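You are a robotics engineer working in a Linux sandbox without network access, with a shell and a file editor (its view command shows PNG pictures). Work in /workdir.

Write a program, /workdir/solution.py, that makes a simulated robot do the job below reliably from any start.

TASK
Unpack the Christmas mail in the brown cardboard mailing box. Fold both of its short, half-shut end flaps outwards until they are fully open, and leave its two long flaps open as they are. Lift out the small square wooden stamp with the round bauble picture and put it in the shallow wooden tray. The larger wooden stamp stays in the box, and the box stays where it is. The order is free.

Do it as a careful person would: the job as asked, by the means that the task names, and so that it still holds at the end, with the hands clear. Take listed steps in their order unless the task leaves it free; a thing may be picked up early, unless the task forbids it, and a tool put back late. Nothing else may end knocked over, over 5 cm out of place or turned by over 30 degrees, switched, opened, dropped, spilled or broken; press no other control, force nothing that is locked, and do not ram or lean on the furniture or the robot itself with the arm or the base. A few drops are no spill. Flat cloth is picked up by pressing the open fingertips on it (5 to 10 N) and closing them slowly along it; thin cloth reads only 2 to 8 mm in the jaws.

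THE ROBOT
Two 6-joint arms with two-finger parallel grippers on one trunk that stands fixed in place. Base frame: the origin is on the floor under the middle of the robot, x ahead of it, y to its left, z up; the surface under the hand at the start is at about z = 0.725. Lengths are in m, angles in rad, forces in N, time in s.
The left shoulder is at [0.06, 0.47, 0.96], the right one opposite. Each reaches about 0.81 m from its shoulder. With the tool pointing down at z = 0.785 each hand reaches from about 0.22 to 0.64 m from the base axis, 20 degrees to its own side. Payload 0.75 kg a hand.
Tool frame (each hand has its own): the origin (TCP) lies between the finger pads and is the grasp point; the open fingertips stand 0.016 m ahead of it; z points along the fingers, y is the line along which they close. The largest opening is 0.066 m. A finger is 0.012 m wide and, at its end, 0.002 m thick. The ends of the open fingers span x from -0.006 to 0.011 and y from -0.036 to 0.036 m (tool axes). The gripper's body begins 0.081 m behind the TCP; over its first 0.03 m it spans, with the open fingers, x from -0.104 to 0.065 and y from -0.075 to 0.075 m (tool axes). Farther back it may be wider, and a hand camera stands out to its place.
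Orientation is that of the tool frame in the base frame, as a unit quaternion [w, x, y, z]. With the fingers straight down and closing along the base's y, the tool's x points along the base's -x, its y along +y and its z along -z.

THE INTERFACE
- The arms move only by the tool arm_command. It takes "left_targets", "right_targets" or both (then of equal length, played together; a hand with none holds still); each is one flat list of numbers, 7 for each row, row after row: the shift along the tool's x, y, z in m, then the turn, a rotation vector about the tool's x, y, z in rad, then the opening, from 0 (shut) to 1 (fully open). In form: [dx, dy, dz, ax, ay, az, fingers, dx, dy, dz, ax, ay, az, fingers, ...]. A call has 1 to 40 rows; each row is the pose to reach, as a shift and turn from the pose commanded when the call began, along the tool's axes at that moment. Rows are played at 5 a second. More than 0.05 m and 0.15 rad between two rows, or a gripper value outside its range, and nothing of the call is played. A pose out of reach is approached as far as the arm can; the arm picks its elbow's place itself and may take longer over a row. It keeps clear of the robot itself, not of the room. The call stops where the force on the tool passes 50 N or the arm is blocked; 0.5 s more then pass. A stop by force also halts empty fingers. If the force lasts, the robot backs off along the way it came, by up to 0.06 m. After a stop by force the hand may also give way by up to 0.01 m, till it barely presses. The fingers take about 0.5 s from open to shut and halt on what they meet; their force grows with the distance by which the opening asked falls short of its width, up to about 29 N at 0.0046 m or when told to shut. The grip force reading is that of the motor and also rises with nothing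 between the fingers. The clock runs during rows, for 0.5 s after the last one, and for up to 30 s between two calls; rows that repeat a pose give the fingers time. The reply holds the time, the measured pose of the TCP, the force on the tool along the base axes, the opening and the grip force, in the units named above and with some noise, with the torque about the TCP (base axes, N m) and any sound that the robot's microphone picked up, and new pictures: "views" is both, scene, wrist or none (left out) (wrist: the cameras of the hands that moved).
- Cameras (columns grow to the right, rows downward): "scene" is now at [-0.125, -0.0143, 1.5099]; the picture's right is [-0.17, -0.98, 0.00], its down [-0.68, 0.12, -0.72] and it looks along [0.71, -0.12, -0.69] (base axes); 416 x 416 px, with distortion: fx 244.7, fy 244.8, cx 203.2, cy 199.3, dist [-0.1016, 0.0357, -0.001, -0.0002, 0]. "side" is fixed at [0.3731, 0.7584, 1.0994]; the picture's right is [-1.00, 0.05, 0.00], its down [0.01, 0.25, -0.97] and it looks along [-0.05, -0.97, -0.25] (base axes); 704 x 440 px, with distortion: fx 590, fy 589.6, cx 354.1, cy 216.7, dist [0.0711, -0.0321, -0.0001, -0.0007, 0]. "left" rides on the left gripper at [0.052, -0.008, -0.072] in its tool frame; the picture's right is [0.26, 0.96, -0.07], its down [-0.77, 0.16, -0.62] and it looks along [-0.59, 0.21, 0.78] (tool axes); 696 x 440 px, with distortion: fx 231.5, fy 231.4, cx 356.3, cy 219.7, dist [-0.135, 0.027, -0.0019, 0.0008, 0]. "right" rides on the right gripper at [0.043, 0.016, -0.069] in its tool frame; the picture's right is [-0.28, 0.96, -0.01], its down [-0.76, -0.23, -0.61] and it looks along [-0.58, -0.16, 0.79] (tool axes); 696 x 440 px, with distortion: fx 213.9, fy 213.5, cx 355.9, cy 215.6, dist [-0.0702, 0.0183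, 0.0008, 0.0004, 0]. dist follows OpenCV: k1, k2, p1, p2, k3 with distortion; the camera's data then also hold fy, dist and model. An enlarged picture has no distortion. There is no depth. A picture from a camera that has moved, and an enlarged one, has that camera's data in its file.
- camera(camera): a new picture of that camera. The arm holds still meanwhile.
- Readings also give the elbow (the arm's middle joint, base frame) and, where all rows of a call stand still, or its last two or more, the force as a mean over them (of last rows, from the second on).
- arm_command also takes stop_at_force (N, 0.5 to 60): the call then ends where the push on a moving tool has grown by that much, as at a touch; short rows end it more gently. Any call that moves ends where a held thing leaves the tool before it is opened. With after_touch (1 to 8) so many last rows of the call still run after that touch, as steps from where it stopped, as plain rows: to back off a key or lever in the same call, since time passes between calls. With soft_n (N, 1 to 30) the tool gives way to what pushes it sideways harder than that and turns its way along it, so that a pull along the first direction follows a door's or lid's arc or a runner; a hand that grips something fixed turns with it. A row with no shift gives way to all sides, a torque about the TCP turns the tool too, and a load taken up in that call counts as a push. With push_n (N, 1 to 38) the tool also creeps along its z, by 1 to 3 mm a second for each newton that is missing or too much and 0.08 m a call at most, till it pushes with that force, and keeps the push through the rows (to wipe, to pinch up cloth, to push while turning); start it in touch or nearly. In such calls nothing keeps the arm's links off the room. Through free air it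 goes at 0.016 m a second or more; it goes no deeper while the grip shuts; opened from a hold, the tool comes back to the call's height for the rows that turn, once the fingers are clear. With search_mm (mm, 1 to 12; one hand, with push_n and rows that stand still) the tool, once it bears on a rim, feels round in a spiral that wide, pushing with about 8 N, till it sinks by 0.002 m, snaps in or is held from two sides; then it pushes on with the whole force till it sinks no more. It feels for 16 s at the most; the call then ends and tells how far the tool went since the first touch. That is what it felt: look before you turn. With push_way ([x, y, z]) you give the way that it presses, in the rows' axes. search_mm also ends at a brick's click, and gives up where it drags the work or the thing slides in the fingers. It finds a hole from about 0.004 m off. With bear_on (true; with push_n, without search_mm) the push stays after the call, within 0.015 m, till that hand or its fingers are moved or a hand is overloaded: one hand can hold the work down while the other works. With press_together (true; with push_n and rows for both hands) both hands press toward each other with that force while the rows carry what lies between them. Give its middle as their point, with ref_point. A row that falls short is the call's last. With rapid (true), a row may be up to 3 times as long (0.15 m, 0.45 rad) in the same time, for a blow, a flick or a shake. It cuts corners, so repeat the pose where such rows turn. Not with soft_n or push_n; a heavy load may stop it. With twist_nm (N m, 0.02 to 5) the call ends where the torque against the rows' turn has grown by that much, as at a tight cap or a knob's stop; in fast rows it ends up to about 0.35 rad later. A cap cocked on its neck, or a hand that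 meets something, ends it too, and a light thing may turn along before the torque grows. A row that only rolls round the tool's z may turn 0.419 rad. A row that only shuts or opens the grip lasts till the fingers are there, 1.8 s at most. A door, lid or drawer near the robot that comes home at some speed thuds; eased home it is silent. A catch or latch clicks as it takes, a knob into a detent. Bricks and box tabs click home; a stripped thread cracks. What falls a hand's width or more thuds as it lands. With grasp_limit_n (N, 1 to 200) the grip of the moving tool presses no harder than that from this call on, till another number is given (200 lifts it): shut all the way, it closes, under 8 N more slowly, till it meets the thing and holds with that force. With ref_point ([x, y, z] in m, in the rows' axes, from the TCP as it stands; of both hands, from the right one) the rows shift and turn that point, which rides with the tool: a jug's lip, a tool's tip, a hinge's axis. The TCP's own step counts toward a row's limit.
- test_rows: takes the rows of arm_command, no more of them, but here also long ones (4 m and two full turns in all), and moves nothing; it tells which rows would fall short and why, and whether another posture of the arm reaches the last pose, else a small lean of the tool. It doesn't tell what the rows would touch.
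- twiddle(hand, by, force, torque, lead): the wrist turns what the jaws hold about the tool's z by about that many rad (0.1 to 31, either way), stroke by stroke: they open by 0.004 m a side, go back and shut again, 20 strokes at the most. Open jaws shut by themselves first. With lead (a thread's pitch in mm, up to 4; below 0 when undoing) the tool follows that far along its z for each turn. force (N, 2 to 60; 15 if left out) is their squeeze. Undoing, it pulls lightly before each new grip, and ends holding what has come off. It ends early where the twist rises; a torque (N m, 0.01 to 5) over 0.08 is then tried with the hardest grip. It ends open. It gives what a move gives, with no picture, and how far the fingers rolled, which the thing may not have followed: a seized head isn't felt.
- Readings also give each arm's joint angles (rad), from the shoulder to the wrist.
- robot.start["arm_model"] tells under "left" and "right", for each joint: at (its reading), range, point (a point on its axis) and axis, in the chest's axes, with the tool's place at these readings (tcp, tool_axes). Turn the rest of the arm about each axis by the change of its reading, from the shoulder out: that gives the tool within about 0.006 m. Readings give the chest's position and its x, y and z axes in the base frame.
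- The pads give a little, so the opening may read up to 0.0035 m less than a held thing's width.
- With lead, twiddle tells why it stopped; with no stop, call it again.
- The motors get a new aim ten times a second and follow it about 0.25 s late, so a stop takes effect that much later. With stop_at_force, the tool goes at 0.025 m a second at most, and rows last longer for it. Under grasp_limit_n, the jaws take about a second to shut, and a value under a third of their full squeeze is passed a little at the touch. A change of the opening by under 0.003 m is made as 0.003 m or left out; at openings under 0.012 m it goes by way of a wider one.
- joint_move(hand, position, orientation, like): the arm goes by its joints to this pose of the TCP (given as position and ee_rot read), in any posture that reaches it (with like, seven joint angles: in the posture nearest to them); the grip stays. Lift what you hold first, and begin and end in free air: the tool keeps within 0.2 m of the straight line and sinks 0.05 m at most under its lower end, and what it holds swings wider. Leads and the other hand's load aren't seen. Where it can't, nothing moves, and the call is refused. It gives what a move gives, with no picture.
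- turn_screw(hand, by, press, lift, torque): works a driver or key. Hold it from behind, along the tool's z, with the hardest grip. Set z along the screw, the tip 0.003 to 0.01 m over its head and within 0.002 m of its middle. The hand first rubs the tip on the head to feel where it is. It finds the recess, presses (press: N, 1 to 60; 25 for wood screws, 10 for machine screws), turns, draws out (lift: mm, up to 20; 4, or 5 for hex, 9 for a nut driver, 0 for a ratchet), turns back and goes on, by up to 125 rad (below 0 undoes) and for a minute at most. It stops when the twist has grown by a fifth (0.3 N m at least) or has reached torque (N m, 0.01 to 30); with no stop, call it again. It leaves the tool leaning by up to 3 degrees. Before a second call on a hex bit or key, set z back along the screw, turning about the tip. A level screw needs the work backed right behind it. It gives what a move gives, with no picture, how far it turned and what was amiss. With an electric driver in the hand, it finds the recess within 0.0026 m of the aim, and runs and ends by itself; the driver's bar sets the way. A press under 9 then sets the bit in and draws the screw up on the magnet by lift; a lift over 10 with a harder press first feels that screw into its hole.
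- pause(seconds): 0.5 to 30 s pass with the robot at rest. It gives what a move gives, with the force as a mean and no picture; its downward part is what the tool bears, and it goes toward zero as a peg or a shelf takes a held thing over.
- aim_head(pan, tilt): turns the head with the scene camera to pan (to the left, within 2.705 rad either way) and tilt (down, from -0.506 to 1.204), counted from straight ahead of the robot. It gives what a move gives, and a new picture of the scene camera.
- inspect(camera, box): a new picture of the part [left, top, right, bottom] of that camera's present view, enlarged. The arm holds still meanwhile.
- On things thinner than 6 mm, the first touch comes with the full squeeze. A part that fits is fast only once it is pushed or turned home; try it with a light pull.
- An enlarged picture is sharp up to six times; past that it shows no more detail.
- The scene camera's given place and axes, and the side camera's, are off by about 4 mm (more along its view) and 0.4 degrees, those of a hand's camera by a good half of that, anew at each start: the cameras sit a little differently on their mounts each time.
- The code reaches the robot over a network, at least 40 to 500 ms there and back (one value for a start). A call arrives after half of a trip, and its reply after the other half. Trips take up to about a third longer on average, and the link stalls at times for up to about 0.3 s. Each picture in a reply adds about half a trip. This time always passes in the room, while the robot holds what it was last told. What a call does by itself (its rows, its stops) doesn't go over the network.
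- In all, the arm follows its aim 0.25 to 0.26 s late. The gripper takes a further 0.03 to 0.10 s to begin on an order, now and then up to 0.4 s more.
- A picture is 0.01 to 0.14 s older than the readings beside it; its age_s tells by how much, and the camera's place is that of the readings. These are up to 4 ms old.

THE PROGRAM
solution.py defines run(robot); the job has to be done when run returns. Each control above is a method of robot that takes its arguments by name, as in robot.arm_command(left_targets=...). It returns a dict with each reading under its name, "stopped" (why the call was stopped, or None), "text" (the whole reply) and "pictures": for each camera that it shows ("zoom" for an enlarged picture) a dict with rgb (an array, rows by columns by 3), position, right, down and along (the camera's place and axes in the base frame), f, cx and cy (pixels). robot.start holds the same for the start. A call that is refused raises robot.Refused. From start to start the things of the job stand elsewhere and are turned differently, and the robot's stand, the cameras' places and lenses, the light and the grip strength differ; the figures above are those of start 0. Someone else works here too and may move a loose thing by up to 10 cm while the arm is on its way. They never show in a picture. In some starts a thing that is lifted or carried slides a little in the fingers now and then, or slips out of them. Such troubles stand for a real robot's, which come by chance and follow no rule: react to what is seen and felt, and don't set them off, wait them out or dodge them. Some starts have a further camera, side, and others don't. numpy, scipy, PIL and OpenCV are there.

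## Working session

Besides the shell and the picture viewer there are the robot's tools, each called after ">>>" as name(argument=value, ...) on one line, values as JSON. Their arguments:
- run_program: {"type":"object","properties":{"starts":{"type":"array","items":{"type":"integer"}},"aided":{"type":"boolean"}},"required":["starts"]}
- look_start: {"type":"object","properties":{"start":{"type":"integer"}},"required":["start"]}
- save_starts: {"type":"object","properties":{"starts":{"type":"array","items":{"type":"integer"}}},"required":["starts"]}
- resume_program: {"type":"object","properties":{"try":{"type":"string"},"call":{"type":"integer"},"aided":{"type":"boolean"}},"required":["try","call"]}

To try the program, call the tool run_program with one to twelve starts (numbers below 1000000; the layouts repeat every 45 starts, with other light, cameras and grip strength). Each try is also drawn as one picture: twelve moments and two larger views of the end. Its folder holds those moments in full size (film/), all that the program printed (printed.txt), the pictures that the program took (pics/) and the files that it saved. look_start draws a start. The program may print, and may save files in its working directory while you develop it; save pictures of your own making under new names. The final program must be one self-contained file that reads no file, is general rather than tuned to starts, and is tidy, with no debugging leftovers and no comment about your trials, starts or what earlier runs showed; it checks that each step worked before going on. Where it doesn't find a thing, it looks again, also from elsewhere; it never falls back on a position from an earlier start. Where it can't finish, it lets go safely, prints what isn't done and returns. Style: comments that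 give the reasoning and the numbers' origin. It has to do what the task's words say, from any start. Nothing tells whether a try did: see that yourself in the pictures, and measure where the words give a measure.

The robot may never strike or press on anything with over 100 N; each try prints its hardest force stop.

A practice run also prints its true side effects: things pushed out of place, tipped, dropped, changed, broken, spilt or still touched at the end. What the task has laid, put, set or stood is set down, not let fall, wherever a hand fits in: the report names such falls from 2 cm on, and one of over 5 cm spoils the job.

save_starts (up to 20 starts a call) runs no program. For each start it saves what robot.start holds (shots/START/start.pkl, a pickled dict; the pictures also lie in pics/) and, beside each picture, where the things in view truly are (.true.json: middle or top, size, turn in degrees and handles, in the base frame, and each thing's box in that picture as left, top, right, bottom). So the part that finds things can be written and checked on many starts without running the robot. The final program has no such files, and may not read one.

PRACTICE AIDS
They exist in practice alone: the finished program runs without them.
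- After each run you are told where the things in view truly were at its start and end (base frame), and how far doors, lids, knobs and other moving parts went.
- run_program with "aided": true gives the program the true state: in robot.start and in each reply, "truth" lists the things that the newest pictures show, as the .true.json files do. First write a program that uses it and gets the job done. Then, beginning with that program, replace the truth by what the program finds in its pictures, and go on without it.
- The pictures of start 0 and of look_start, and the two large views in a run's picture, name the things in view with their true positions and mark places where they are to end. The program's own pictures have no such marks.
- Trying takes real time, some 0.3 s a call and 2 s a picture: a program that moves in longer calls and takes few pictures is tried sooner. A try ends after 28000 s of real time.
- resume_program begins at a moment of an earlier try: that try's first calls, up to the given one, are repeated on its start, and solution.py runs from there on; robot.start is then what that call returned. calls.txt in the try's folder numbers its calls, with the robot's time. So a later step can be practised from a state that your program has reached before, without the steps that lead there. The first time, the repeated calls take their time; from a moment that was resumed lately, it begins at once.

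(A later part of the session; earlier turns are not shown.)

>>> run_program(starts=[310,311,312,313,314,315,316,317,318,319], aided=true)

```text
start 310: the program ran to its end; ended at 636 s after 358 calls; force stops 0; side effects: stamp bauble tipped; stamp bauble was dropped, not set down; bauble stamp was let fall 13 cm into its place; picture: runs/029_start310/film.png
truly, at the start (base frame, m): mailing box left flap middle [0.528, 0.27, 0.8], turned to 30.0 degrees (shut 0.0, open 112.0); mailing box right flap middle [0.49, 0.012, 0.8], turned to 30.0 degrees (shut 0.0, open 106.0); bauble stamp middle [0.509, 0.141, 0.751], turned -98.0 degrees; wooden stamp tray top [0.384, -0.168, 0.721], turned 169.0 degrees; mailing box front flap middle [0.44, 0.151, 0.816], turned to 116.0 degrees (shut 0.0, open 116.0); mailing box back flap middle [0.57, 0.132, 0.819], turned to 99.0 degrees (shut 0.0, open 99.0); mailing box middle [0.509, 0.141, 0.753], turned -98.0 degrees; star stamp middle [0.305, -0.206, 0.732], turned 173.0 degrees; gingerbread stamp middle [0.509, 0.141, 0.73], turned -98.0 degrees; wooden stamp tray middle [0.384, -0.168, 0.728], turned 169.0 degrees; tree stamp middle [0.383, -0.217, 0.732], turned 164.0 degrees; snowflake stamp middle [0.46, -0.233, 0.732], turned 162.0 degrees
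truly, at the end (base frame, m): mailing box left flap middle [0.538, 0.308, 0.81], turned to 118.5 degrees (shut 0.0, open 112.0); mailing box right flap middle [0.484, -0.022, 0.807], turned to 131.1 degrees (shut 0.0, open 106.0); bauble stamp middle [0.397, 0.056, 0.738], turned 162.0 degrees; wooden stamp tray top [0.384, -0.168, 0.721], turned 169.0 degrees; ink mixing tile middle [0.513, -0.535, 0.719], turned -81.0 degrees
truly, parts that move: mailing box left flap turns from 0 (shut) to 112 (open) degrees: 30 at the start, 30 to 119.5 on the way, 118.5 at the end; mailing box right flap turns from 0 (shut) to 106 (open) degrees: 30 at the start, 29.7 to 131.1 on the way, 131.1 at the end; mailing box front flap turns from 0 (shut) to 116 (open) degrees: 116 at the start, 116 to 116.5 on the way, 116.5 at the end; mailing box back flap turns from 0 (shut) to 99 (open) degrees: 99 at the start, 99 to 99.1 on the way, 99.1 at the end; embossing press lever turns from 0 (shut) to 23 (open) degrees: -0 at the start, -0 to -0 on the way, -0 at the end
Broke off: practice drop
Broke off: the fingers did not close on the stamp's sides
Broke off: no hand can take the stamp toward the tray
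Broke off: no hand can take the stamp toward the tray
Broke off: no hand can take the stamp toward the tray
Broke off: the box and the tray were not both found
Broke off: no hand can take the stamp toward the tray
Broke off: no hand can take the stamp toward the tray
Broke off: no hand can take the stamp toward the tray
Broke off: no hand can take the stamp toward the tray
Broke off: no hand can take the stamp toward the tray
Broke off: no hand can take the stamp toward the tray
Broke off: no hand can take the stamp toward the tray
Broke off: no hand can take the stamp toward the tray
Broke off: no hand can take the stamp toward the tray
Broke off: no hand can take the stamp toward the tray
Broke off: no hand can take the stamp toward the tray
Broke off: no hand can take the stamp toward the tray
Broke off: no hand can take the stamp toward the tray
Broke off: no hand can take the stamp toward the tray
Broke off: no hand can take the stamp toward the tray
Not done: the stamp

start 311: the program ran to its end; ended at 467 s after 201 calls; force stops 0; side effects: stamp bauble was dropped, not set down; picture: runs/029_start311/film.png
truly, at the start (base frame, m): mailing box left flap middle [0.473, 0.238, 0.888], turned to 30.0 degrees (shut 0.0, open 112.0); mailing box right flap middle [0.438, -0.038, 0.888], turned to 30.0 degrees (shut 0.0, open 106.0); bauble stamp middle [0.456, 0.1, 0.835], turned -97.0 degrees; wooden stamp tray top [0.429, -0.335, 0.802], turned 89.0 degrees; mailing box front flap middle [0.382, 0.109, 0.904], turned to 116.0 degrees (shut 0.0, open 116.0); mailing box back flap middle [0.52, 0.092, 0.907], turned to 99.0 degrees (shut 0.0, open 99.0); mailing box middle [0.456, 0.1, 0.836], turned -97.0 degrees; gingerbread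 stamp middle [0.456, 0.1, 0.811], turned -97.0 degrees; star stamp middle [0.375, -0.255, 0.814], turned 94.0 degrees; tree stamp middle [0.379, -0.344, 0.814], turned 85.0 degrees; wooden stamp tray middle [0.429, -0.335, 0.811], turned 89.0 degrees; snowflake stamp middle [0.377, -0.433, 0.814], turned 82.0 degrees; white wrapping paper middle [0.723, 0.121, 0.818]; paper gift bag middle [0.737, 0.117, 0.809]; large cellophane bag middle [0.738, 0.094, 0.816]
truly, at the end (base frame, m): mailing box left flap middle [0.483, 0.268, 0.898], turned to 120.3 degrees (shut 0.0, open 112.0); mailing box right flap middle [0.438, -0.082, 0.897], turned to 120.6 degrees (shut 0.0, open 106.0); bauble stamp middle [0.476, -0.262, 0.814], turned -92.0 degrees; wooden stamp tray top [0.429, -0.335, 0.802], turned 89.0 degrees; snowflake stamp middle [0.377, -0.433, 0.814], turned 82.0 degrees; tree stamp middle [0.379, -0.344, 0.814], turned 85.0 degrees; wooden stamp tray middle [0.429, -0.335, 0.811], turned 89.0 degrees; ink mixing tile middle [0.53, -0.641, 0.799], turned -65.0 degrees; star stamp middle [0.375, -0.255, 0.814], turned 94.0 degrees; felt wiping block middle [0.657, -0.592, 0.809], turned -22.0 degrees; mailing box front flap middle [0.387, 0.103, 0.904], turned to 116.5 degrees (shut 0.0, open 116.0)
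truly, parts that move: mailing box left flap turns from 0 (shut) to 112 (open) degrees: 30 at the start, 30 to 120.3 on the way, 120.3 at the end; mailing box right flap turns from 0 (shut) to 106 (open) degrees: 30 at the start, 29.8 to 121.6 on the way, 120.6 at the end; mailing box front flap turns from 0 (shut) to 116 (open) degrees: 116 at the start, 116 to 116.5 on the way, 116.5 at the end; mailing box back flap turns from 0 (shut) to 99 (open) degrees: 99 at the start, 99 to 99.2 on the way, 99.2 at the end
Broke off: practice drop
Broke off: practice drop
Done: both end flaps are open and the bauble stamp lies in the tray.

start 312: the program ran to its end; ended at 406 s after 153 calls; force stops 0; side effects: none; picture: runs/029_start312/film.png
truly, at the start (base frame, m): mailing box left flap middle [0.491, 0.284, 0.816], turned to 30.0 degrees (shut 0.0, open 112.0); mailing box right flap middle [0.512, 0.036, 0.816], turned to 30.0 degrees (shut 0.0, open 106.0); bauble stamp middle [0.501, 0.16, 0.771], turned -85.0 degrees; wooden stamp tray top [0.488, -0.175, 0.741], turned 18.0 degrees; mailing box front flap middle [0.436, 0.154, 0.831], turned to 116.0 degrees (shut 0.0, open 116.0); snowflake stamp middle [0.386, -0.16, 0.752], turned 11.0 degrees; tree stamp middle [0.465, -0.135, 0.752], turned 14.0 degrees; mailing box back flap middle [0.56, 0.165, 0.833], turned to 99.0 degrees (shut 0.0, open 99.0); star stamp middle [0.544, -0.105, 0.752], turned 23.0 degrees; wooden stamp tray middle [0.488, -0.175, 0.749], turned 18.0 degrees; mailing box middle [0.501, 0.16, 0.771], turned -85.0 degrees; gingerbread stamp middle [0.501, 0.16, 0.75], turned -85.0 degrees
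truly, at the end (base frame, m): mailing box left flap middle [0.493, 0.324, 0.825], turned to 118.9 degrees (shut 0.0, open 112.0); mailing box right flap middle [0.505, 0.007, 0.824], turned to 121.8 degrees (shut 0.0, open 106.0); bauble stamp middle [0.488, -0.199, 0.752], turned 89.0 degrees; wooden stamp tray top [0.488, -0.175, 0.741], turned 18.0 degrees
truly, parts that move: mailing box left flap turns from 0 (shut) to 112 (open) degrees: 30 at the start, 30 to 118.9 on the way, 118.9 at the end; mailing box right flap turns from 0 (shut) to 106 (open) degrees: 30 at the start, 29.8 to 121.8 on the way, 121.8 at the end; mailing box front flap turns from 0 (shut) to 116 (open) degrees: 116 at the start, 116 to 116.8 on the way, 116.8 at the end; mailing box back flap turns from 0 (shut) to 99 (open) degrees: 99 at the start, 99 to 99.1 on the way, 99.1 at the end; embossing press lever turns from 0 (shut) to 23 (open) degrees: -0 at the start, -0 to -0 on the way, -0 at the end
Broke off: practice drop
Done: both end flaps are open and the bauble stamp lies in the tray.

start 313: the program ran to its end; ended at 779 s after 312 calls; force stops 0; side effects: stamp bauble was dropped, not set down; bauble stamp was let fall 11 cm into its place; picture: runs/029_start313/film.png
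truly, at the start (base frame, m): mailing box left flap middle [0.493, 0.264, 0.769], turned to 30.0 degrees (shut 0.0, open 112.0); mailing box right flap middle [0.48, 0.021, 0.769], turned to 30.0 degrees (shut 0.0, open 106.0); bauble stamp middle [0.487, 0.142, 0.727], turned -93.0 degrees; wooden stamp tray top [0.501, -0.182, 0.697], turned -76.0 degrees; mailing box front flap middle [0.422, 0.146, 0.784], turned to 116.0 degrees (shut 0.0, open 116.0); mailing box back flap middle [0.544, 0.139, 0.786], turned to 99.0 degrees (shut 0.0, open 99.0); snowflake stamp middle [0.527, -0.081, 0.708], turned -83.0 degrees; mailing box middle [0.487, 0.142, 0.726], turned -93.0 degrees; wooden stamp tray middle [0.501, -0.182, 0.705], turned -76.0 degrees; gingerbread stamp middle [0.487, 0.142, 0.706], turned -93.0 degrees; tree stamp middle [0.546, -0.161, 0.708], turned -81.0 degrees; star stamp middle [0.57, -0.24, 0.708], turned -72.0 degrees
truly, at the end (base frame, m): mailing box left flap middle [0.495, 0.301, 0.774], turned to 135.1 degrees (shut 0.0, open 112.0); mailing box right flap middle [0.482, -0.013, 0.778], turned to 120.4 degrees (shut 0.0, open 106.0); bauble stamp middle [0.465, 0.068, 0.706], turned -150.0 degrees; wooden stamp tray top [0.501, -0.182, 0.697], turned -76.0 degrees
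truly, parts that move: mailing box left flap turns from 0 (shut) to 112 (open) degrees: 30 at the start, 30 to 135.1 on the way, 135.1 at the end; mailing box right flap turns from 0 (shut) to 106 (open) degrees: 30 at the start, 29.8 to 120.4 on the way, 120.4 at the end; mailing box front flap turns from 0 (shut) to 116 (open) degrees: 116 at the start, 116 to 138.4 on the way, 138.4 at the end; mailing box back flap turns from 0 (shut) to 99 (open) degrees: 99 at the start, 99 to 99.1 on the way, 99.1 at the end; postal scale tare button slides from 0 (shut) to 2 (open) mm: -0 at the start, -0 to -0 on the way, -0 at the end
Broke off: practice drop
Broke off: no hand can take the stamp toward the tray
Broke off: no hand can take the stamp toward the tray
Broke off: no hand can take the stamp toward the tray
Broke off: no hand can take the stamp toward the tray
Broke off: no hand can take the stamp toward the tray
Broke off: no hand can take the stamp toward the tray
Broke off: no hand can take the stamp toward the tray
Broke off: no hand can take the stamp toward the tray
Broke off: no hand can take the stamp toward the tray
Broke off: no hand can take the stamp toward the tray
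Broke off: no hand can take the stamp toward the tray
Broke off: no hand can take the stamp toward the tray
Broke off: no hand can take the stamp toward the tray
Broke off: no hand can take the stamp toward the tray
Broke off: no hand can take the stamp toward the tray
Broke off: no hand can take the stamp toward the tray
Broke off: no hand can take the stamp toward the tray
Broke off: no hand can take the stamp toward the tray
Broke off: no hand can take the stamp toward the tray
Broke off: no hand can take the stamp toward the tray
Not done: the stamp

start 314: the program ran to its end; ended at 491 s after 272 calls; force stops 0; side effects: stamp bauble tipped; stamp bauble was dropped, not set down; bauble stamp was let fall 11 cm into its place; picture: runs/029_start314/film.png
truly, at the start (base frame, m): mailing box left flap middle [0.486, 0.334, 0.783], turned to 30.0 degrees (shut 0.0, open 112.0); mailing box right flap middle [0.516, 0.076, 0.783], turned to 30.0 degrees (shut 0.0, open 106.0); bauble stamp middle [0.501, 0.205, 0.743], turned -83.0 degrees; wooden stamp tray top [0.524, -0.134, 0.71], turned -20.0 degrees; mailing box front flap middle [0.433, 0.197, 0.799], turned to 116.0 degrees (shut 0.0, open 116.0); snowflake stamp middle [0.455, -0.06, 0.721], turned -27.0 degrees; mailing box back flap middle [0.561, 0.212, 0.801], turned to 99.0 degrees (shut 0.0, open 99.0); mailing box middle [0.501, 0.205, 0.739], turned -83.0 degrees; gingerbread stamp middle [0.501, 0.205, 0.72], turned -83.0 degrees; tree stamp middle [0.531, -0.089, 0.721], turned -25.0 degrees; wooden stamp tray middle [0.524, -0.134, 0.717], turned -20.0 degrees; star stamp middle [0.609, -0.113, 0.721], turned -16.0 degrees
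truly, at the end (base frame, m): mailing box left flap middle [0.483, 0.372, 0.791], turned to 128.3 degrees (shut 0.0, open 112.0); mailing box right flap middle [0.521, 0.037, 0.789], turned to 133.0 degrees (shut 0.0, open 106.0); bauble stamp middle [0.499, 0.087, 0.729], turned 116.0 degrees; wooden stamp tray top [0.524, -0.134, 0.71], turned -20.0 degrees
truly, parts that move: mailing box left flap turns from 0 (shut) to 112 (open) degrees: 30 at the start, 30 to 128.3 on the way, 128.3 at the end; mailing box right flap turns from 0 (shut) to 106 (open) degrees: 30 at the start, 29.9 to 133 on the way, 133 at the end; mailing box front flap turns from 0 (shut) to 116 (open) degrees: 116 at the start, 116 to 118.7 on the way, 118.7 at the end; mailing box back flap turns from 0 (shut) to 99 (open) degrees: 99 at the start, 99 to 99 on the way, 99 at the end
Broke off: practice drop
Broke off: the bauble stamp was not found
Broke off: the bauble stamp was not found
Broke off: the bauble stamp was not found
Broke off: the bauble stamp was not found
Broke off: the bauble stamp was not found
Broke off: the bauble stamp was not found
Broke off: the bauble stamp was not found
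Broke off: the bauble stamp was not found
Broke off: the bauble stamp was not found
Not done: the stamp

start 315: the program ran to its end; ended at 283 s after 118 calls; force stops 0; side effects: none; picture: runs/029_start315/film.png
truly, at the start (base frame, m): mailing box left flap middle [0.465, 0.206, 0.804], turned to 30.0 degrees (shut 0.0, open 112.0); mailing box right flap middle [0.444, -0.055, 0.804], turned to 30.0 degrees (shut 0.0, open 106.0); bauble stamp middle [0.454, 0.075, 0.764], turned -95.0 degrees; wooden stamp tray top [0.433, -0.26, 0.731], turned 89.0 degrees; mailing box front flap middle [0.385, 0.081, 0.819], turned to 116.0 degrees (shut 0.0, open 116.0); star stamp middle [0.381, -0.189, 0.743], turned 94.0 degrees; mailing box back flap middle [0.516, 0.07, 0.822], turned to 99.0 degrees (shut 0.0, open 99.0); tree stamp middle [0.384, -0.268, 0.743], turned 85.0 degrees; mailing box middle [0.454, 0.075, 0.759], turned -95.0 degrees; wooden stamp tray middle [0.433, -0.26, 0.739], turned 89.0 degrees; gingerbread stamp middle [0.454, 0.075, 0.74], turned -95.0 degrees; snowflake stamp middle [0.382, -0.348, 0.743], turned 82.0 degrees
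truly, at the end (base frame, m): mailing box left flap middle [0.469, 0.242, 0.813], turned to 121.5 degrees (shut 0.0, open 112.0); mailing box right flap middle [0.447, -0.089, 0.813], turned to 119.9 degrees (shut 0.0, open 106.0); bauble stamp middle [0.477, -0.206, 0.743], turned -95.0 degrees; wooden stamp tray top [0.436, -0.258, 0.731], turned 89.0 degrees; snowflake stamp middle [0.386, -0.346, 0.743], turned 82.0 degrees; ink mixing tile middle [0.462, -0.574, 0.728], turned -104.0 degrees; tree stamp middle [0.387, -0.266, 0.743], turned 84.0 degrees
truly, parts that move: mailing box left flap turns from 0 (shut) to 112 (open) degrees: 30 at the start, 30 to 121.5 on the way, 121.5 at the end; mailing box right flap turns from 0 (shut) to 106 (open) degrees: 30 at the start, 29.8 to 124.9 on the way, 119.9 at the end; mailing box front flap turns from 0 (shut) to 116 (open) degrees: 116 at the start, 116 to 116.4 on the way, 116.4 at the end; mailing box back flap turns from 0 (shut) to 99 (open) degrees: 99 at the start, 99 to 99.1 on the way, 99.1 at the end
Broke off: practice drop
Done: both end flaps are open and the bauble stamp lies in the tray.

start 316: the program ran to its end; ended at 466 s after 196 calls; force stops 0; side effects: none; picture: runs/029_start316/film.png
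truly, at the start (base frame, m): mailing box left flap middle [0.488, 0.229, 0.791], turned to 30.0 degrees (shut 0.0, open 112.0); mailing box right flap middle [0.499, -0.022, 0.791], turned to 30.0 degrees (shut 0.0, open 106.0); bauble stamp middle [0.494, 0.104, 0.747], turned -88.0 degrees; wooden stamp tray top [0.447, -0.315, 0.716], turned 88.0 degrees; mailing box front flap middle [0.427, 0.101, 0.806], turned to 116.0 degrees (shut 0.0, open 116.0); mailing box back flap middle [0.552, 0.106, 0.809], turned to 99.0 degrees (shut 0.0, open 99.0); mailing box middle [0.494, 0.104, 0.746], turned -88.0 degrees; gingerbread stamp middle [0.494, 0.104, 0.725], turned -88.0 degrees; star stamp middle [0.399, -0.244, 0.727], turned 93.0 degrees; tree stamp middle [0.401, -0.322, 0.727], turned 84.0 degrees; wooden stamp tray middle [0.447, -0.315, 0.724], turned 88.0 degrees; white wrapping paper middle [0.732, 0.124, 0.729]; paper gift bag middle [0.745, 0.121, 0.722]; large cellophane bag middle [0.746, 0.101, 0.728]; snowflake stamp middle [0.398, -0.399, 0.727], turned 81.0 degrees
truly, at the end (base frame, m): mailing box left flap middle [0.485, 0.27, 0.799], turned to 126.4 degrees (shut 0.0, open 112.0); mailing box right flap middle [0.513, -0.049, 0.8], turned to 121.6 degrees (shut 0.0, open 106.0); bauble stamp middle [0.488, -0.318, 0.727], turned 121.0 degrees; wooden stamp tray top [0.448, -0.315, 0.716], turned 88.0 degrees; snowflake stamp middle [0.398, -0.399, 0.727], turned 81.0 degrees; tree stamp middle [0.401, -0.321, 0.727], turned 84.0 degrees
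truly, parts that move: mailing box left flap turns from 0 (shut) to 112 (open) degrees: 30 at the start, 30 to 126.4 on the way, 126.4 at the end; mailing box right flap turns from 0 (shut) to 106 (open) degrees: 30 at the start, 29.9 to 121.6 on the way, 121.6 at the end; mailing box front flap turns from 0 (shut) to 116 (open) degrees: 116 at the start, 116 to 116.2 on the way, 116 at the end; mailing box back flap turns from 0 (shut) to 99 (open) degrees: 99 at the start, 99 to 99.1 on the way, 99.1 at the end; postal scale tare button slides from 0 (shut) to 2 (open) mm: -0 at the start, -0 to -0 on the way, -0 at the end
Broke off: practice drop
Done: both end flaps are open and the bauble stamp lies in the tray.

start 317: the program ran to its end; ended at 526 s after 226 calls; force stops 0; side effects: none; picture: runs/029_start317/film.png
truly, at the start (base frame, m): mailing box left flap middle [0.456, 0.295, 0.796], turned to 30.0 degrees (shut 0.0, open 112.0); mailing box right flap middle [0.457, 0.021, 0.796], turned to 30.0 degrees (shut 0.0, open 106.0); bauble stamp middle [0.457, 0.158, 0.756], turned -90.0 degrees; wooden stamp tray top [0.372, -0.229, 0.724], turned 86.0 degrees; mailing box front flap middle [0.384, 0.158, 0.812], turned to 116.0 degrees (shut 0.0, open 116.0); mailing box back flap middle [0.521, 0.158, 0.814], turned to 99.0 degrees (shut 0.0, open 99.0); mailing box middle [0.457, 0.158, 0.752], turned -90.0 degrees; gingerbread stamp middle [0.457, 0.158, 0.734], turned -90.0 degrees; star stamp middle [0.321, -0.15, 0.736], turned 91.0 degrees; tree stamp middle [0.32, -0.235, 0.736], turned 82.0 degrees; wooden stamp tray middle [0.372, -0.229, 0.732], turned 86.0 degrees; snowflake stamp middle [0.315, -0.32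, 0.736], turned 80.0 degrees; white wrapping paper middle [0.704, 0.185, 0.738]; paper gift bag middle [0.717, 0.181, 0.731]
truly, at the end (base frame, m): mailing box left flap middle [0.456, 0.335, 0.805], turned to 120.4 degrees (shut 0.0, open 112.0); mailing box right flap middle [0.461, -0.013, 0.806], turned to 117.7 degrees (shut 0.0, open 106.0); bauble stamp middle [0.41, -0.145, 0.736], turned 3.0 degrees; wooden stamp tray top [0.371, -0.21, 0.724], turned 83.0 degrees; snowflake stamp middle [0.309, -0.299, 0.736], turned 77.0 degrees; ink mixing tile middle [0.547, -0.517, 0.722], turned -65.0 degrees
truly, parts that move: mailing box left flap turns from 0 (shut) to 112 (open) degrees: 30 at the start, 30 to 120.4 on the way, 120.4 at the end; mailing box right flap turns from 0 (shut) to 106 (open) degrees: 30 at the start, 30 to 117.7 on the way, 117.7 at the end; mailing box front flap turns from 0 (shut) to 116 (open) degrees: 116 at the start, 116 to 116.1 on the way, 116.1 at the end; mailing box back flap turns from 0 (shut) to 99 (open) degrees: 99 at the start, 99 to 99 on the way, 99 at the end
Broke off: practice drop
Broke off: the fingers did not close on the stamp's sides
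Done: both end flaps are open and the bauble stamp lies in the tray.

start 318: the program ran to its end; ended at 431 s after 196 calls; force stops 0; side effects: none; picture: runs/029_start318/film.png
truly, at the start (base frame, m): mailing box left flap middle [0.462, 0.324, 0.886], turned to 30.0 degrees (shut 0.0, open 112.0); mailing box right flap middle [0.479, 0.045, 0.886], turned to 30.0 degrees (shut 0.0, open 106.0); bauble stamp middle [0.47, 0.185, 0.841], turned -87.0 degrees; wooden stamp tray top [0.384, -0.185, 0.806], turned -137.0 degrees; mailing box front flap middle [0.397, 0.18, 0.902], turned to 116.0 degrees (shut 0.0, open 116.0); mailing box back flap middle [0.536, 0.188, 0.905], turned to 99.0 degrees (shut 0.0, open 99.0); wooden stamp tray middle [0.384, -0.185, 0.815], turned -137.0 degrees; mailing box middle [0.47, 0.185, 0.837], turned -87.0 degrees; gingerbread stamp middle [0.47, 0.185, 0.816], turned -87.0 degrees; snowflake stamp middle [0.494, -0.16, 0.819], turned -144.0 degrees; tree stamp middle [0.43, -0.22, 0.819], turned -141.0 degrees; star stamp middle [0.37, -0.283, 0.819], turned -132.0 degrees; white wrapping paper middle [0.728, 0.203, 0.822]
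truly, at the end (base frame, m): mailing box left flap middle [0.467, 0.362, 0.896], turned to 118.2 degrees (shut 0.0, open 112.0); mailing box right flap middle [0.478, 0.009, 0.896], turned to 118.9 degrees (shut 0.0, open 106.0); bauble stamp middle [0.365, -0.156, 0.819], turned 30.0 degrees; wooden stamp tray top [0.386, -0.183, 0.806], turned -137.0 degrees; star stamp middle [0.371, -0.282, 0.819], turned -132.0 degrees; mailing box front flap middle [0.398, 0.184, 0.902], turned to 116.2 degrees (shut 0.0, open 116.0); ink mixing tile middle [0.613, -0.538, 0.803], turned -77.0 degrees; mailing box back flap middle [0.538, 0.188, 0.905], turned to 99.1 degrees (shut 0.0, open 99.0); tree stamp middle [0.431, -0.218, 0.819], turned -141.0 degrees
truly, parts that move: mailing box left flap turns from 0 (shut) to 112 (open) degrees: 30 at the start, 30 to 118.2 on the way, 118.2 at the end; mailing box right flap turns from 0 (shut) to 106 (open) degrees: 30 at the start, 29.8 to 118.9 on the way, 118.9 at the end; mailing box front flap turns from 0 (shut) to 116 (open) degrees: 116 at the start, 116 to 116.2 on the way, 116.2 at the end; mailing box back flap turns from 0 (shut) to 99 (open) degrees: 99 at the start, 99 to 99.1 on the way, 99.1 at the end
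Broke off: practice drop
Done: both end flaps are open and the bauble stamp lies in the tray.

start 319: the program ran to its end; ended at 363 s after 153 calls; force stops 0; side effects: none; picture: runs/029_start319/film.png
truly, at the start (base frame, m): mailing box left flap middle [0.562, 0.273, 0.894], turned to 30.0 degrees (shut 0.0, open 112.0); mailing box right flap middle [0.526, -0.036, 0.894], turned to 30.0 degrees (shut 0.0, open 106.0); bauble stamp middle [0.544, 0.119, 0.843], turned -97.0 degrees; wooden stamp tray top [0.443, -0.217, 0.808], turned -8.0 degrees; snowflake stamp middle [0.346, -0.153, 0.821], turned -14.0 degrees; mailing box front flap middle [0.462, 0.128, 0.912], turned to 116.0 degrees (shut 0.0, open 116.0); tree stamp middle [0.44, -0.166, 0.821], turned -12.0 degrees; wooden stamp tray middle [0.443, -0.217, 0.817], turned -8.0 degrees; star stamp middle [0.534, -0.174, 0.821], turned -3.0 degrees; mailing box middle [0.544, 0.119, 0.842], turned -97.0 degrees; mailing box back flap middle [0.616, 0.11, 0.915], turned to 99.0 degrees (shut 0.0, open 99.0); gingerbread stamp middle [0.544, 0.119, 0.818], turned -97.0 degrees
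truly, at the end (base frame, m): mailing box left flap middle [0.567, 0.307, 0.904], turned to 122.3 degrees (shut 0.0, open 112.0); mailing box right flap middle [0.536, -0.088, 0.905], turned to 119.0 degrees (shut 0.0, open 106.0); bauble stamp middle [0.444, -0.249, 0.821], turned 5.0 degrees; wooden stamp tray top [0.443, -0.216, 0.808], turned -8.0 degrees; ink mixing tile middle [0.577, -0.621, 0.805], turned -46.0 degrees; wooden stamp tray middle [0.443, -0.216, 0.817], turned -8.0 degrees
truly, parts that move: mailing box left flap turns from 0 (shut) to 112 (open) degrees: 30 at the start, 30 to 122.3 on the way, 122.3 at the end; mailing box right flap turns from 0 (shut) to 106 (open) degrees: 30 at the start, 29.9 to 119 on the way, 119 at the end; mailing box front flap turns from 0 (shut) to 116 (open) degrees: 116 at the start, 116 to 116.1 on the way, 116 at the end; mailing box back flap turns from 0 (shut) to 99 (open) degrees: 99 at the start, 99 to 99 on the way, 99 at the end
Broke off: practice drop
Broke off: the right arm stopped in row 8 (right hand): the held thing left the tool; the commanded pose is now the measured one
Done: both end flaps are open and the bauble stamp lies in the tray.
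```

```bash
cd /workdir/dev && ls && cat build.sh && cat show.sh && wc -l p*.py && md5sum ../solution.py old5/solution_final.py
```

```text
a1.py
a2.py
a3.py
a4.py
a5.py
a6.py
a7.py
a8.py
a9.py
b1.py
b2.py
b3.py
b4.py
b5.py
b6.py
build.sh
c1.py
c2.py
c3.py
c4.py
clean.py
common.py
d1.py
d2.py
d3.py
d4.py
d5.py
d6.py
dbg.py
drift.py
e1.py
e2.py
e3.py
e4.py
e5.py
e6.py
e7.py
e8.py
e9.py
ed.py
f1.py
f2.py
f3.py
fl0.pkl
fl1.pkl
flaps.sh
g1.py
g2.py
g3.py
g4.py
g5.py
g6.py
g7.py
g8.py
g9.py
h1.py
h2.py
h3.py
h4.py
h5.py
h6.py
h7.py
h8.py
h9.py
kin.py
lib0.py
o1.txt
o2.txt
old
old2
old3
old4
old5
p1_vision.py
p2_arm.py
p3_plan.py
p4_job.py
replay.py
res.py
s2.py
sc0.png
sc1.png
sc2.png
show.sh
summ.py
summ.txt
t1.py
tail.py
v.png
vis0.py
x_drop.py
x_edge.py
x_pics.py
x_roll.py
#!/bin/bash
cd /workdir/dev
cat p1_vision.py p2_arm.py p3_plan.py p4_job.py > clean.py
if [ "$1" = final ]; then cp clean.py ../solution.py; else cat clean.py $1 tail.py > ../solution.py; fi
python3 -c "exec(open('/workdir/solution.py').read())"
#!/bin/bash
# compact log of a try
grep -v "fit [0-9]\|> advance\|> survey\|> plan_delivery\|> carry_stamp\|> stamp_\|> locate\|! advance\|! carry" /workdir/runs/$1/log.txt | if [ -z "$2" ]; then grep -v "< move"; else awk -v a=$2 -v b=$3 '$1>=a && $1<=b'; fi | sed 's/  */ /g; s/ None / /' | cut -c1-190
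  775 p1_vision.py
  178 p2_arm.py
  229 p3_plan.py
  451 p4_job.py
 1633 total
a3533b874ed23420b44d04b4c6153358  ../solution.py
b068810c174f3fedcb0d74a28c2f5dc8  old5/solution_final.py
```

```bash
cd /workdir/dev && cat p4_job.py
```

```text
# ---------------------------------------------------------------------------------------------
# The job
# ---------------------------------------------------------------------------------------------

FLAP_OPEN = 114 * DEG  # about as far out as the wider of the two open long flaps
ROUNDS = 24  # three or four for the flaps, two carries and the last look; the rest are retries
VIEWPOINTS = (-0.04, 0), (0, 0), (-0.09, 0.02), (-0.04, -0.04)  # of a hand, from what it looks at
PANS = 0.0, 0.3, -0.3  # of the head; together they cover all that the arms can reach


class Job:
    def __init__(self, robot):
        self.robot = robot
        self.arms = Arm(robot, "left"), Arm(robot, "right")
        self.white = white_of(robot.start["pictures"]["scene"]["rgb"])
        self.calibration = {}
        self.box = self.tray = self.stamp = self.side = self.grasp = self.planner = None
        self.head = self.box_view = self.tray_view = self.table_view = None
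        self.untouched = ()  # the views of tray and table from before the stamp was first lifted
        self.doubts, self.misses, self.set_down = set(), 0, False
        self.undone = ["the left flap", "the right flap", "the stamp"]

    def nearest(self, thing):
        return sorted(self.arms, key=lambda arm: np.linalg.norm(arm.shoulder - thing.place))

    def other(self, arm):
        return self.arms[arm is self.arms[0]]

    @property
    def held(self):
        return any(arm.holds for arm in self.arms)

    @property
    def middle(self):
        """The part of the table where the two arms' reaches overlap."""
        return Thing(0.35, 0, self.box.z, 0)

    def doubt(self, worried, worry):
        """Break a step off, but not twice running: the head has by then looked, and knows best."""
        if worried and worry not in self.doubts:
            self.doubts.add(worry)
            raise Trouble(worry)
        self.doubts.discard(worry)

    def miss(self, text):
        """Break a step off since a look failed; the next one is taken from elsewhere."""
        self.misses += 1
        raise Trouble(text)

    # Moving about

    def travel(self, arm, pose):
        """Straight up out of whatever the hand is in, then across above the box."""
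        if self.planner and arm.pose[0][2] < self.planner.safe_z - 0.02:
            arm.move(*self.planner.way_up(arm, arm.pose))
        if not arm.holds:
            arm.release()
        arm.move(pose)

    def park(self, arm):
        """Ahead of its own shoulder, high and a little outwards, a hand hides nothing."""
        place = arm.shoulder * [1, 1.1, 1] + [0.26, 0, 0.14]
        if np.linalg.norm(arm.pose[0] - place) > 0.03:
            self.travel(arm, (place, DOWN))

    # Looking with the head

    def zoom(self, point, half):
        """An enlarged head picture that shows half metres to each side of a point."""
        reach = half / np.linalg.norm(point - self.head.eye) * self.head.focal[0]
        size = np.array(self.head.rgb.shape[1::-1])
        middle = np.clip(self.head.project(point), reach, size - reach)
        box = [int(v) for v in (*(middle - reach), *(middle + reach))]
        return View(self.robot.inspect(camera="scene", box=box)["pictures"]["zoom"], self.white)

    def close_up(self, thing):
        return self.zoom(thing.place + 0.03 * Z, 0.28)

    def search_table(self, pan):
        """Find box and tray anywhere on the part of the table that the head is turned to."""
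        # Till a hand has measured it, the table is taken as a forearm under the starting hands.
        z = self.box.z if self.box else np.mean(
            [self.robot.start[arm.side + "_position"][2] for arm in self.arms]) - 0.27
        flaps = {"left": self.box.left, "right": self.box.right} if self.box else {}
        reply = self.robot.aim_head(pan=float(pan), tilt=0.9)  # at the table, half a metre ahead
        self.head = View(reply["pictures"]["scene"], self.white)
        area = Thing(*turn(Z * pan) @ [0.5, 0, z], 0)
        view = self.zoom(area.place, 0.62)
        patches = brown_rectangles(view, area)
        box = find_box(view, patches, **flaps)
        tray = box and find_tray(view, patches, box)
        if tray and self.planner:  # they were moved, and keep the sizes already measured
            box, tray = (replace(old, x=new.x, y=new.y, yaw=new.yaw)
                         for old, new in ((self.box, box), (self.tray, tray)))
        return tray and self.confirm(box, tray)

    def confirm(self, box, tray):
        """Fit both in closer pictures, measure the flaps, and keep the result if it is good."""
        box, tray = replace(box), replace(tray)
        box_view, tray_view = self.close_up(box), self.close_up(tray)
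        if not self.planner:
            fit_shape(box, box_view, NEAR)
            fit_shape(tray, tray_view, NEAR)
        for reaches in (NEAR, WIDE):
            fit_place(box, box_view, reaches, tray)
            # Right fits score 0.83 or more; a box that is some centimetres off, up to 0.7.
            if (measure_flaps(box, box_view) > 0.75
                    and fit_place(tray, tray_view, reaches, box) > 0.7):
                self.box, self.tray, self.box_view, self.tray_view = box, tray, box_view, tray_view
                return True
        return False

    def survey(self):
        """With the hands out of the way, see where box and tray now are and how the flaps stand."""
        for arm in self.arms:
            self.park(arm)
        known = self.planner and self.confirm(self.box, self.tray)
        if not known and not any(self.search_table(pan) for pan in np.roll(PANS, self.misses)):
            self.miss("the box and the tray were not both found")
        if not self.planner:
            self.measure_height()
        self.planner = Planner(self.box, self.tray)

    def check_unmoved(self, thing):
        """Someone may move it while the arm is on its way; the head sees enough past the arm."""
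        other = self.tray if thing is self.box else self.box
        score = agreement(thing.blocks(), self.close_up(thing), other.blocks())
        self.doubt(score < 0.6, f"the {type(thing).__name__.lower()} may have been moved")

    def bare_between(self, start, goal):
        """Whether a strip as wide as the fingers holds nothing but the things of the job."""
        (x, y, _), (dx, dy, _) = (start + goal) / 2, goal - start
        middle = Thing(x, y, self.box.z, np.arctan2(dy, dx))
        strip = plane(middle, np.hypot(dx, dy) / 2 + 0.005, 0.035, 0.005).reshape(-1, 3)
        view, known = self.table_view, np.array([*self.planner.blocks, *self.stamp.body()])
        strange = (np.isinf(first_hits(known, view.eye, strip))
                   & (distances(strip, known) > 0.02)  # nearer, the table lies in their shade
                   & (sample(view.bare, view.project(strip)) < 0.5))
        return strange.sum() < 16  # a thing of 2 by 2 cm

    # Looking with the hands

    def view_from_above(self, arm, point, z):
        """The hand camera sees past the fingers when the TCP stands a little short of the point.
        Where the hand has to lean, it leans about that point, which so stays in the picture."""
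        x, y = point[:2] + VIEWPOINTS[self.misses % len(VIEWPOINTS)]
        self.travel(arm, arm.leaned(np.array([x, y, z]), DOWN, pivot=z - point[2]))
        return arm.view()

    def views_into_box(self, arm):
        along = 0.04 * self.box.axes[:, 1]
        return [self.view_from_above(arm, self.box.place + shift, self.box.top + 0.09)
                for shift in (along, -along)]

    def measure_height(self):
        """The head alone can't tell a near, small box from a far, large one; with a hand it can."""
        arm, eye = self.nearest(self.box)[0], self.box_view.eye
        view = self.view_from_above(arm, self.box.place, arm.pose[0][2])
        results = []
        turns = [(0, 0), *itertools.product((-0.07, 0.07), (-0.05, 0.05))]  # 4 and 3 degrees
        for z, (ax, az) in itertools.product(self.box.z + np.arange(-4, 5) * 0.03, turns):
            box, view.offset = self.box.at_height(z, eye), Offset(ax=ax, az=az)
            score = fit([box], [self.box_view, view], [(box, "x y z length width height", 0.1),
                        *view.offset.unknown()], WIDE, self.tray.at_height(z, eye).blocks())
            results.append((score, box, view.offset))
        score, box, view.offset = best_of(results)
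        if score < 0.72:  # right heights score about 0.8 or more, wrong ones under 0.7
            self.miss("the hand and the head don't agree on the box")
        self.box, arm.offset = box, view.offset
        views = [view] + self.views_into_box(arm)
        free = [(box, "x y z length width height", 0.02), (box, "yaw front back", 0.05),
                *arm.offset.unknown()]
        free += [entry for view in views for entry in view.own_offset.unknown(0.15)]
        fit([box], [self.box_view] + views, free, NEAR, self.tray.at_height(box.z, eye).blocks())
        self.tray = self.tray.at_height(box.z, eye)
        self.calibration[arm] = arm.offset

    def calibrate(self, arm):
        """Find how the second hand lies, from how it sees the tray and the box."""
        between = (self.tray.place + self.box.place) / 2 - 0.08 * X
        views = [self.view_from_above(arm, point, self.planner.safe_z + 0.04)
                 for point in (self.tray.place - 0.04 * X, between)]
        results = []
        for z, ax, ay in itertools.product((-0.01, 0.01), (-0.04, 0.04), (-0.04, 0.04)):
            tray, offset = replace(self.tray), Offset(z=z, ax=ax, ay=ay)
            free = offset.unknown(2)
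            for view in views:
                view.offset, view.own_offset = offset, Offset()
                free += view.own_offset.unknown(0.15)
            fit([self.box, tray], views, free, WIDE)
            # These views also tell the tray's height, which the head sees poorly.
            free += [(tray, "x y length width height", 0.005), (tray, "z", 0.002)]
            score = fit([self.box, tray], [self.tray_view] + views, free, NEAR)
            results.append((score, tray, offset))
        score, tray, offset = best_of(results)
        if score < 0.58:  # right fits score 0.65 or more, most wrong ones up to 0.5
            self.miss(f"the {arm.side} hand doesn't see box and tray where they were")
        self.tray, arm.offset, self.calibration[arm] = tray, offset, offset

    def look(self, arm):
        """Correct the hand's offset for this posture. From so near, a flap's edge may pass for
        its hinge, so the fit is also begun a centimetre to each side."""
        view, mean = arm.view(), self.calibration[arm]
        results = [(0.6, mean)]  # a fit that scores less is a wrong one
        searches = (0.3, NEAR), (0.5, WIDE)
        for aside, (share, reaches) in itertools.product((0, -0.01, 0.01), searches):
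            view.offset = replace(mean)
            score = fit([self.box, self.tray], [view], view.offset.unknown(share), reaches,
                        head_start=[0, aside, 0, 0, 0, 0])
            results.append((score - 0.03 * bool(aside), view.offset))
        arm.offset = best_of(results)[1]

    def approach(self, plan):
        if plan.arm not in self.calibration:
            self.calibrate(plan.arm)
        self.travel(plan.arm, plan.way_in[0])
        self.check_unmoved(self.box)
        self.look(plan.arm)
        if any(plan.arm.spare_reach(pose) < -0.005 for pose in plan.work):
            raise Trouble(f"the {plan.arm.side} hand lies otherwise than was planned for")

    # The flaps

    def open_flap(self, name):
        plan = self.planner.flap(self.arms, name)
        if not plan:
            raise Trouble(f"no hand gets at the {name} flap")
        arm = plan.arm
        self.approach(plan)
        arm.move(*plan.way_in[1:])
        arm.settle(plan.way_in[-1], 0.003)
        try:
            for number in range(len(plan.work)):  # a call for each, so that no error adds up
                for _ in range(4):
                    with contextlib.suppress(Slip):  # the loose card has only lost touch
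                        self.flap_step(plan, number)
                        break
        finally:
            arm.release()
        arm.move(*plan.way_out)

    @staticmethod
    def flap_step(plan, number):
        arm, pose = plan.arm, plan.work[number]
        if number not in plan.closed:
            arm.release()
        if number in plan.closed[:1] and arm.width > FLAP_GAP + 0.003:
            arm.settle(pose, 0.003)
            # The last steps are the least that the gripper makes, so the box isn't jerked.
            gaps = FLAP_GAP + 0.0032 * np.array([14, 10, 7, 5, 4, 3, 2, 1])
            arm.grip(*gaps[gaps < arm.width], FLAP_GAP)
        else:
            arm.move(pose, step=0.01)

    # The stamp

    @property
    def sides(self):
        """What the stamp's side may seem to be: it fits the fingers, which then measure it."""
        return (0.8 * self.side, 1.2 * self.side) if self.side else (0.032, 0.064)

    def place_stamp(self, stamp, views, spread):
        """Fit its height too, from two views or from its size. Returns the agreement."""
        stamp.side = self.side or stamp.side
        return fit_stamp(stamp, views, self.planner.blocks,
                         {"z": 0.005, "side": 0.0005 if self.side else spread})

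    def stamp_in_box(self):
        """Look from above with a hand; it may lie on the larger stamp or beside it."""
        arm, box = self.nearest(self.box)[0], self.box
        views = self.views_into_box(arm)
        for view in views:
            view.offset = replace(self.calibration[arm])
            fit([box], [view], view.offset.unknown(0.15), NEAR, self.tray.blocks())
        floor, results = plane(box, box.width / 2, box.length / 2, 0.001) + CARD * Z, []
        for layers, view, find in itertools.product((2, 1), views, (find_bauble, find_rubber)):
            stamp = find(view, floor + layers * Stamp.thick * Z, box.blocks(), self.sides)
            if stamp:
                results.append((self.place_stamp(stamp, views, 0.005), stamp))
        return results and best_of(results)[1]

    def stamp_outside(self):
        """Look with the head on the table and in the tray: where it last was, then all round."""
        for step in itertools.product((0, -0.18, 0.18), (0, -0.18, 0.18), [0]):
            point = (self.stamp or self.box).place + step
            point[2] = self.box.z + Stamp.thick + Tray.BOARD * self.tray.covers(point)
            view, grid = self.zoom(point, 0.14), plane(Thing(*point, 0), 0.12, 0.12, 0.001)
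            for find in (find_bauble, find_rubber) if self.grasp else (find_bauble,):
                stamp = find(view, grid, self.planner.blocks, self.sides)
                if stamp and not self.box.covers(stamp.place):
                    return stamp
        return None

    def stamp_on_edge(self):
        """Look for what is new in the head's views of tray and table; the box hides too much."""
        results = [(0.75, None)]  # right fits score about 1; shadows and the like under 0.7
        views = self.tray_view, self.table_view
        for area, view, before in zip((self.tray, self.middle), views, self.untouched):
            floor = plane(area, 0.25, 0.27, 0.002)
            floor[self.tray.covers(floor)] += Tray.BOARD * Z
            found = find_on_edge(view.less(before), floor, self.box.blocks(), self.side)
            results += [result for result in found if not self.box.covers(result[1].place)]
        return best_of(results)[1]

    def locate_stamp(self):
        """A flat stamp has much the outline of a standing one, so its faces are sought first."""
        if self.stamp and not self.box.covers(self.stamp.place):
            stamp = self.stamp_outside() or self.stamp_on_edge() or self.stamp_in_box()
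        else:
            stamp = self.stamp_in_box() or self.stamp_outside() or self.stamp_on_edge()
        if not stamp:
            self.miss("the bauble stamp was not found")
        self.stamp = stamp

    def sight_stamp(self, view):
        """Place the stamp as this hand sees it, from close above."""
        old, blocks = self.stamp, self.planner.blocks
        if old.lies == ON_EDGE:  # from so near, right fits score 0.65 or more, wrong ones 0.3
            new = replace(old)
            seen = fit_on_edge(new, view, blocks, {"z": 0.003}) > 0.5
        else:
            find = find_bauble if old.lies == FACE_UP else find_rubber
            seen = new = find(view, plane(old, 0.05, 0.05, 0.001), blocks, self.sides)
        if not seen or np.linalg.norm(new.place - old.place) > 0.02:
            raise Trouble("the stamp is no longer where it was")
        self.stamp = replace(new, side=old.side)
        self.place_stamp(self.stamp, [view], 0.001)

    def pick(self, plan):
        arm, hold = plan.arm, plan.hold
        self.approach(plan)
        arm.move(*plan.way_in[1:])
        self.sight_stamp(arm.view())
        yaw = hold.yaw + wrap(self.stamp.yaw - hold.yaw, np.pi / 2)
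        p, R = replace(hold, yaw=yaw).pose(self.stamp.place)
        arm.settle((p + (GRIP_DEPTH + 0.01) * Z, R))
        arm.move((p, R), step=0.008)
        if arm.pose[0][2] > p[2] + 0.003:
            arm.move((p, R), step=0.008)
        self.set_down = False
        arm.grip(0)
        if not 0.8 < arm.width / self.stamp.side < 1.15 + abs(hold.skew):
            arm.release()
            raise Trouble("the fingers did not close on the stamp's sides")
        self.side = self.side or arm.width + 0.001  # the pads give by about that much
        self.untouched = self.untouched or (self.tray_view, self.table_view)
        self.grasp = plan

    def deliver(self, plan, check=True):
        arm, (p, R) = plan.arm, plan.work[0]
        arm.offset = self.calibration[arm]  # the mean over postures
        low = self.bare_between(arm.pose[0], p)
        arm.move(*self.planner.way_with(self.stamp, arm, (p, R), low))
        if check and self.tray.covers(p):
            self.check_unmoved(self.tray)
        arm.move((p + 0.016 * Z, R))
        arm.touch_down()
        too_high = arm.pose[0][2] > p[2] + 0.018  # by the thickness of another stamp
        self.doubt(too_high and check, "something may lie where the stamp was to go")
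        arm.grip(arm.width + 0.016)
        self.stamp, self.set_down = plan.stamp, True
        arm.move(*self.planner.way_up(arm, arm.pose))

    def plan_delivery(self, grasp):
        """Into the tray if this hand can lay it there face up, else onto the table: for the
        other hand, or for either to go on righting it."""
        spots = [(cost + 0.1 * np.linalg.norm(p - self.tray.place), p)
                 for cost, p in tray_spots(self.tray_view, self.tray, self.stamp.side)]
        if self.stamp.lies == FACE_UP:
            plan, takers = self.planner.put_down(grasp, spots), [self.other(grasp.arm)]
        else:
            plan, takers = None, self.arms
        spots = [(cost + 0.03 * abs(p[1]), p)
                 for cost, p in table_spots(self.table_view, self.middle, self.stamp.side)]
        return plan or self.planner.put_down(grasp, spots, takers)

    def grasps(self):
        """The best first, each planned only when it is asked for."""
        arms = self.nearest(self.tray)
        if self.stamp.lies != FACE_UP:
            yield from (self.planner.grasp_to_roll(arm, self.stamp) for arm in arms)
        for cramped, arm in itertools.product((False, True), arms):
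            yield self.planner.grasp(arm, self.stamp, cramped)

    def carry_stamp(self):
        for grasp in [self.grasp] if self.held else filter(None, self.grasps()):
            delivery = self.plan_delivery(grasp)
            if delivery:
                break
        else:
            raise Trouble("no hand can take the stamp toward the tray")
        self.park(self.other(grasp.arm))
        try:
            if not self.held:
                self.pick(grasp)
            self.deliver(delivery)
        except Slip:
            self.stamp.x, self.stamp.y, _ = grasp.arm.pose[0]
            raise

    # The whole

    def advance(self):
        """Look at how things stand, and do the next thing that is still to do."""
        self.survey()
        flaps = [name for name in ("left", "right") if getattr(self.box, name) < FLAP_OPEN]
        self.undone = [f"the {name} flap" for name in flaps] + ["the stamp"]
        if flaps and not self.held:
            self.open_flap(flaps[0])
            return
        self.table_view = self.close_up(self.middle)
        if not self.held:
            self.locate_stamp()
        in_tray = self.tray.covers(self.stamp.place, -0.02)
        if in_tray and self.set_down and self.stamp.lies == FACE_UP:
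            self.undone.remove("the stamp")
        else:
            self.carry_stamp()

    def clear_hands(self):
        """A stamp that is still held goes back to where it was taken from."""
        if self.held:
            self.deliver(self.grasp, check=False)
        for arm in self.arms:
            self.park(arm)

    def attempt(self, step):
        """Whether the step went through. Be it a trouble, a refusal or a fit that ran wild, the
        answer is the same: look again, and in the end get the hands clear."""
        try:
            step()
        except Exception as trouble:
            print("Broke off:", trouble)
            return False
        return True


def run(robot):
    job = Job(robot)
    for _ in range(ROUNDS):
        job.attempt(job.advance)
        if not job.undone or job.misses > 2 * len(VIEWPOINTS):
            break
    if not any(job.attempt(job.clear_hands) for _ in range(3)):
        job.undone.append("clearing the hands")
    if job.undone:
        print("Not done:", ", ".join(job.undone))
    else:
        print("Done: both end flaps are open and the bauble stamp lies in the tray.")
```

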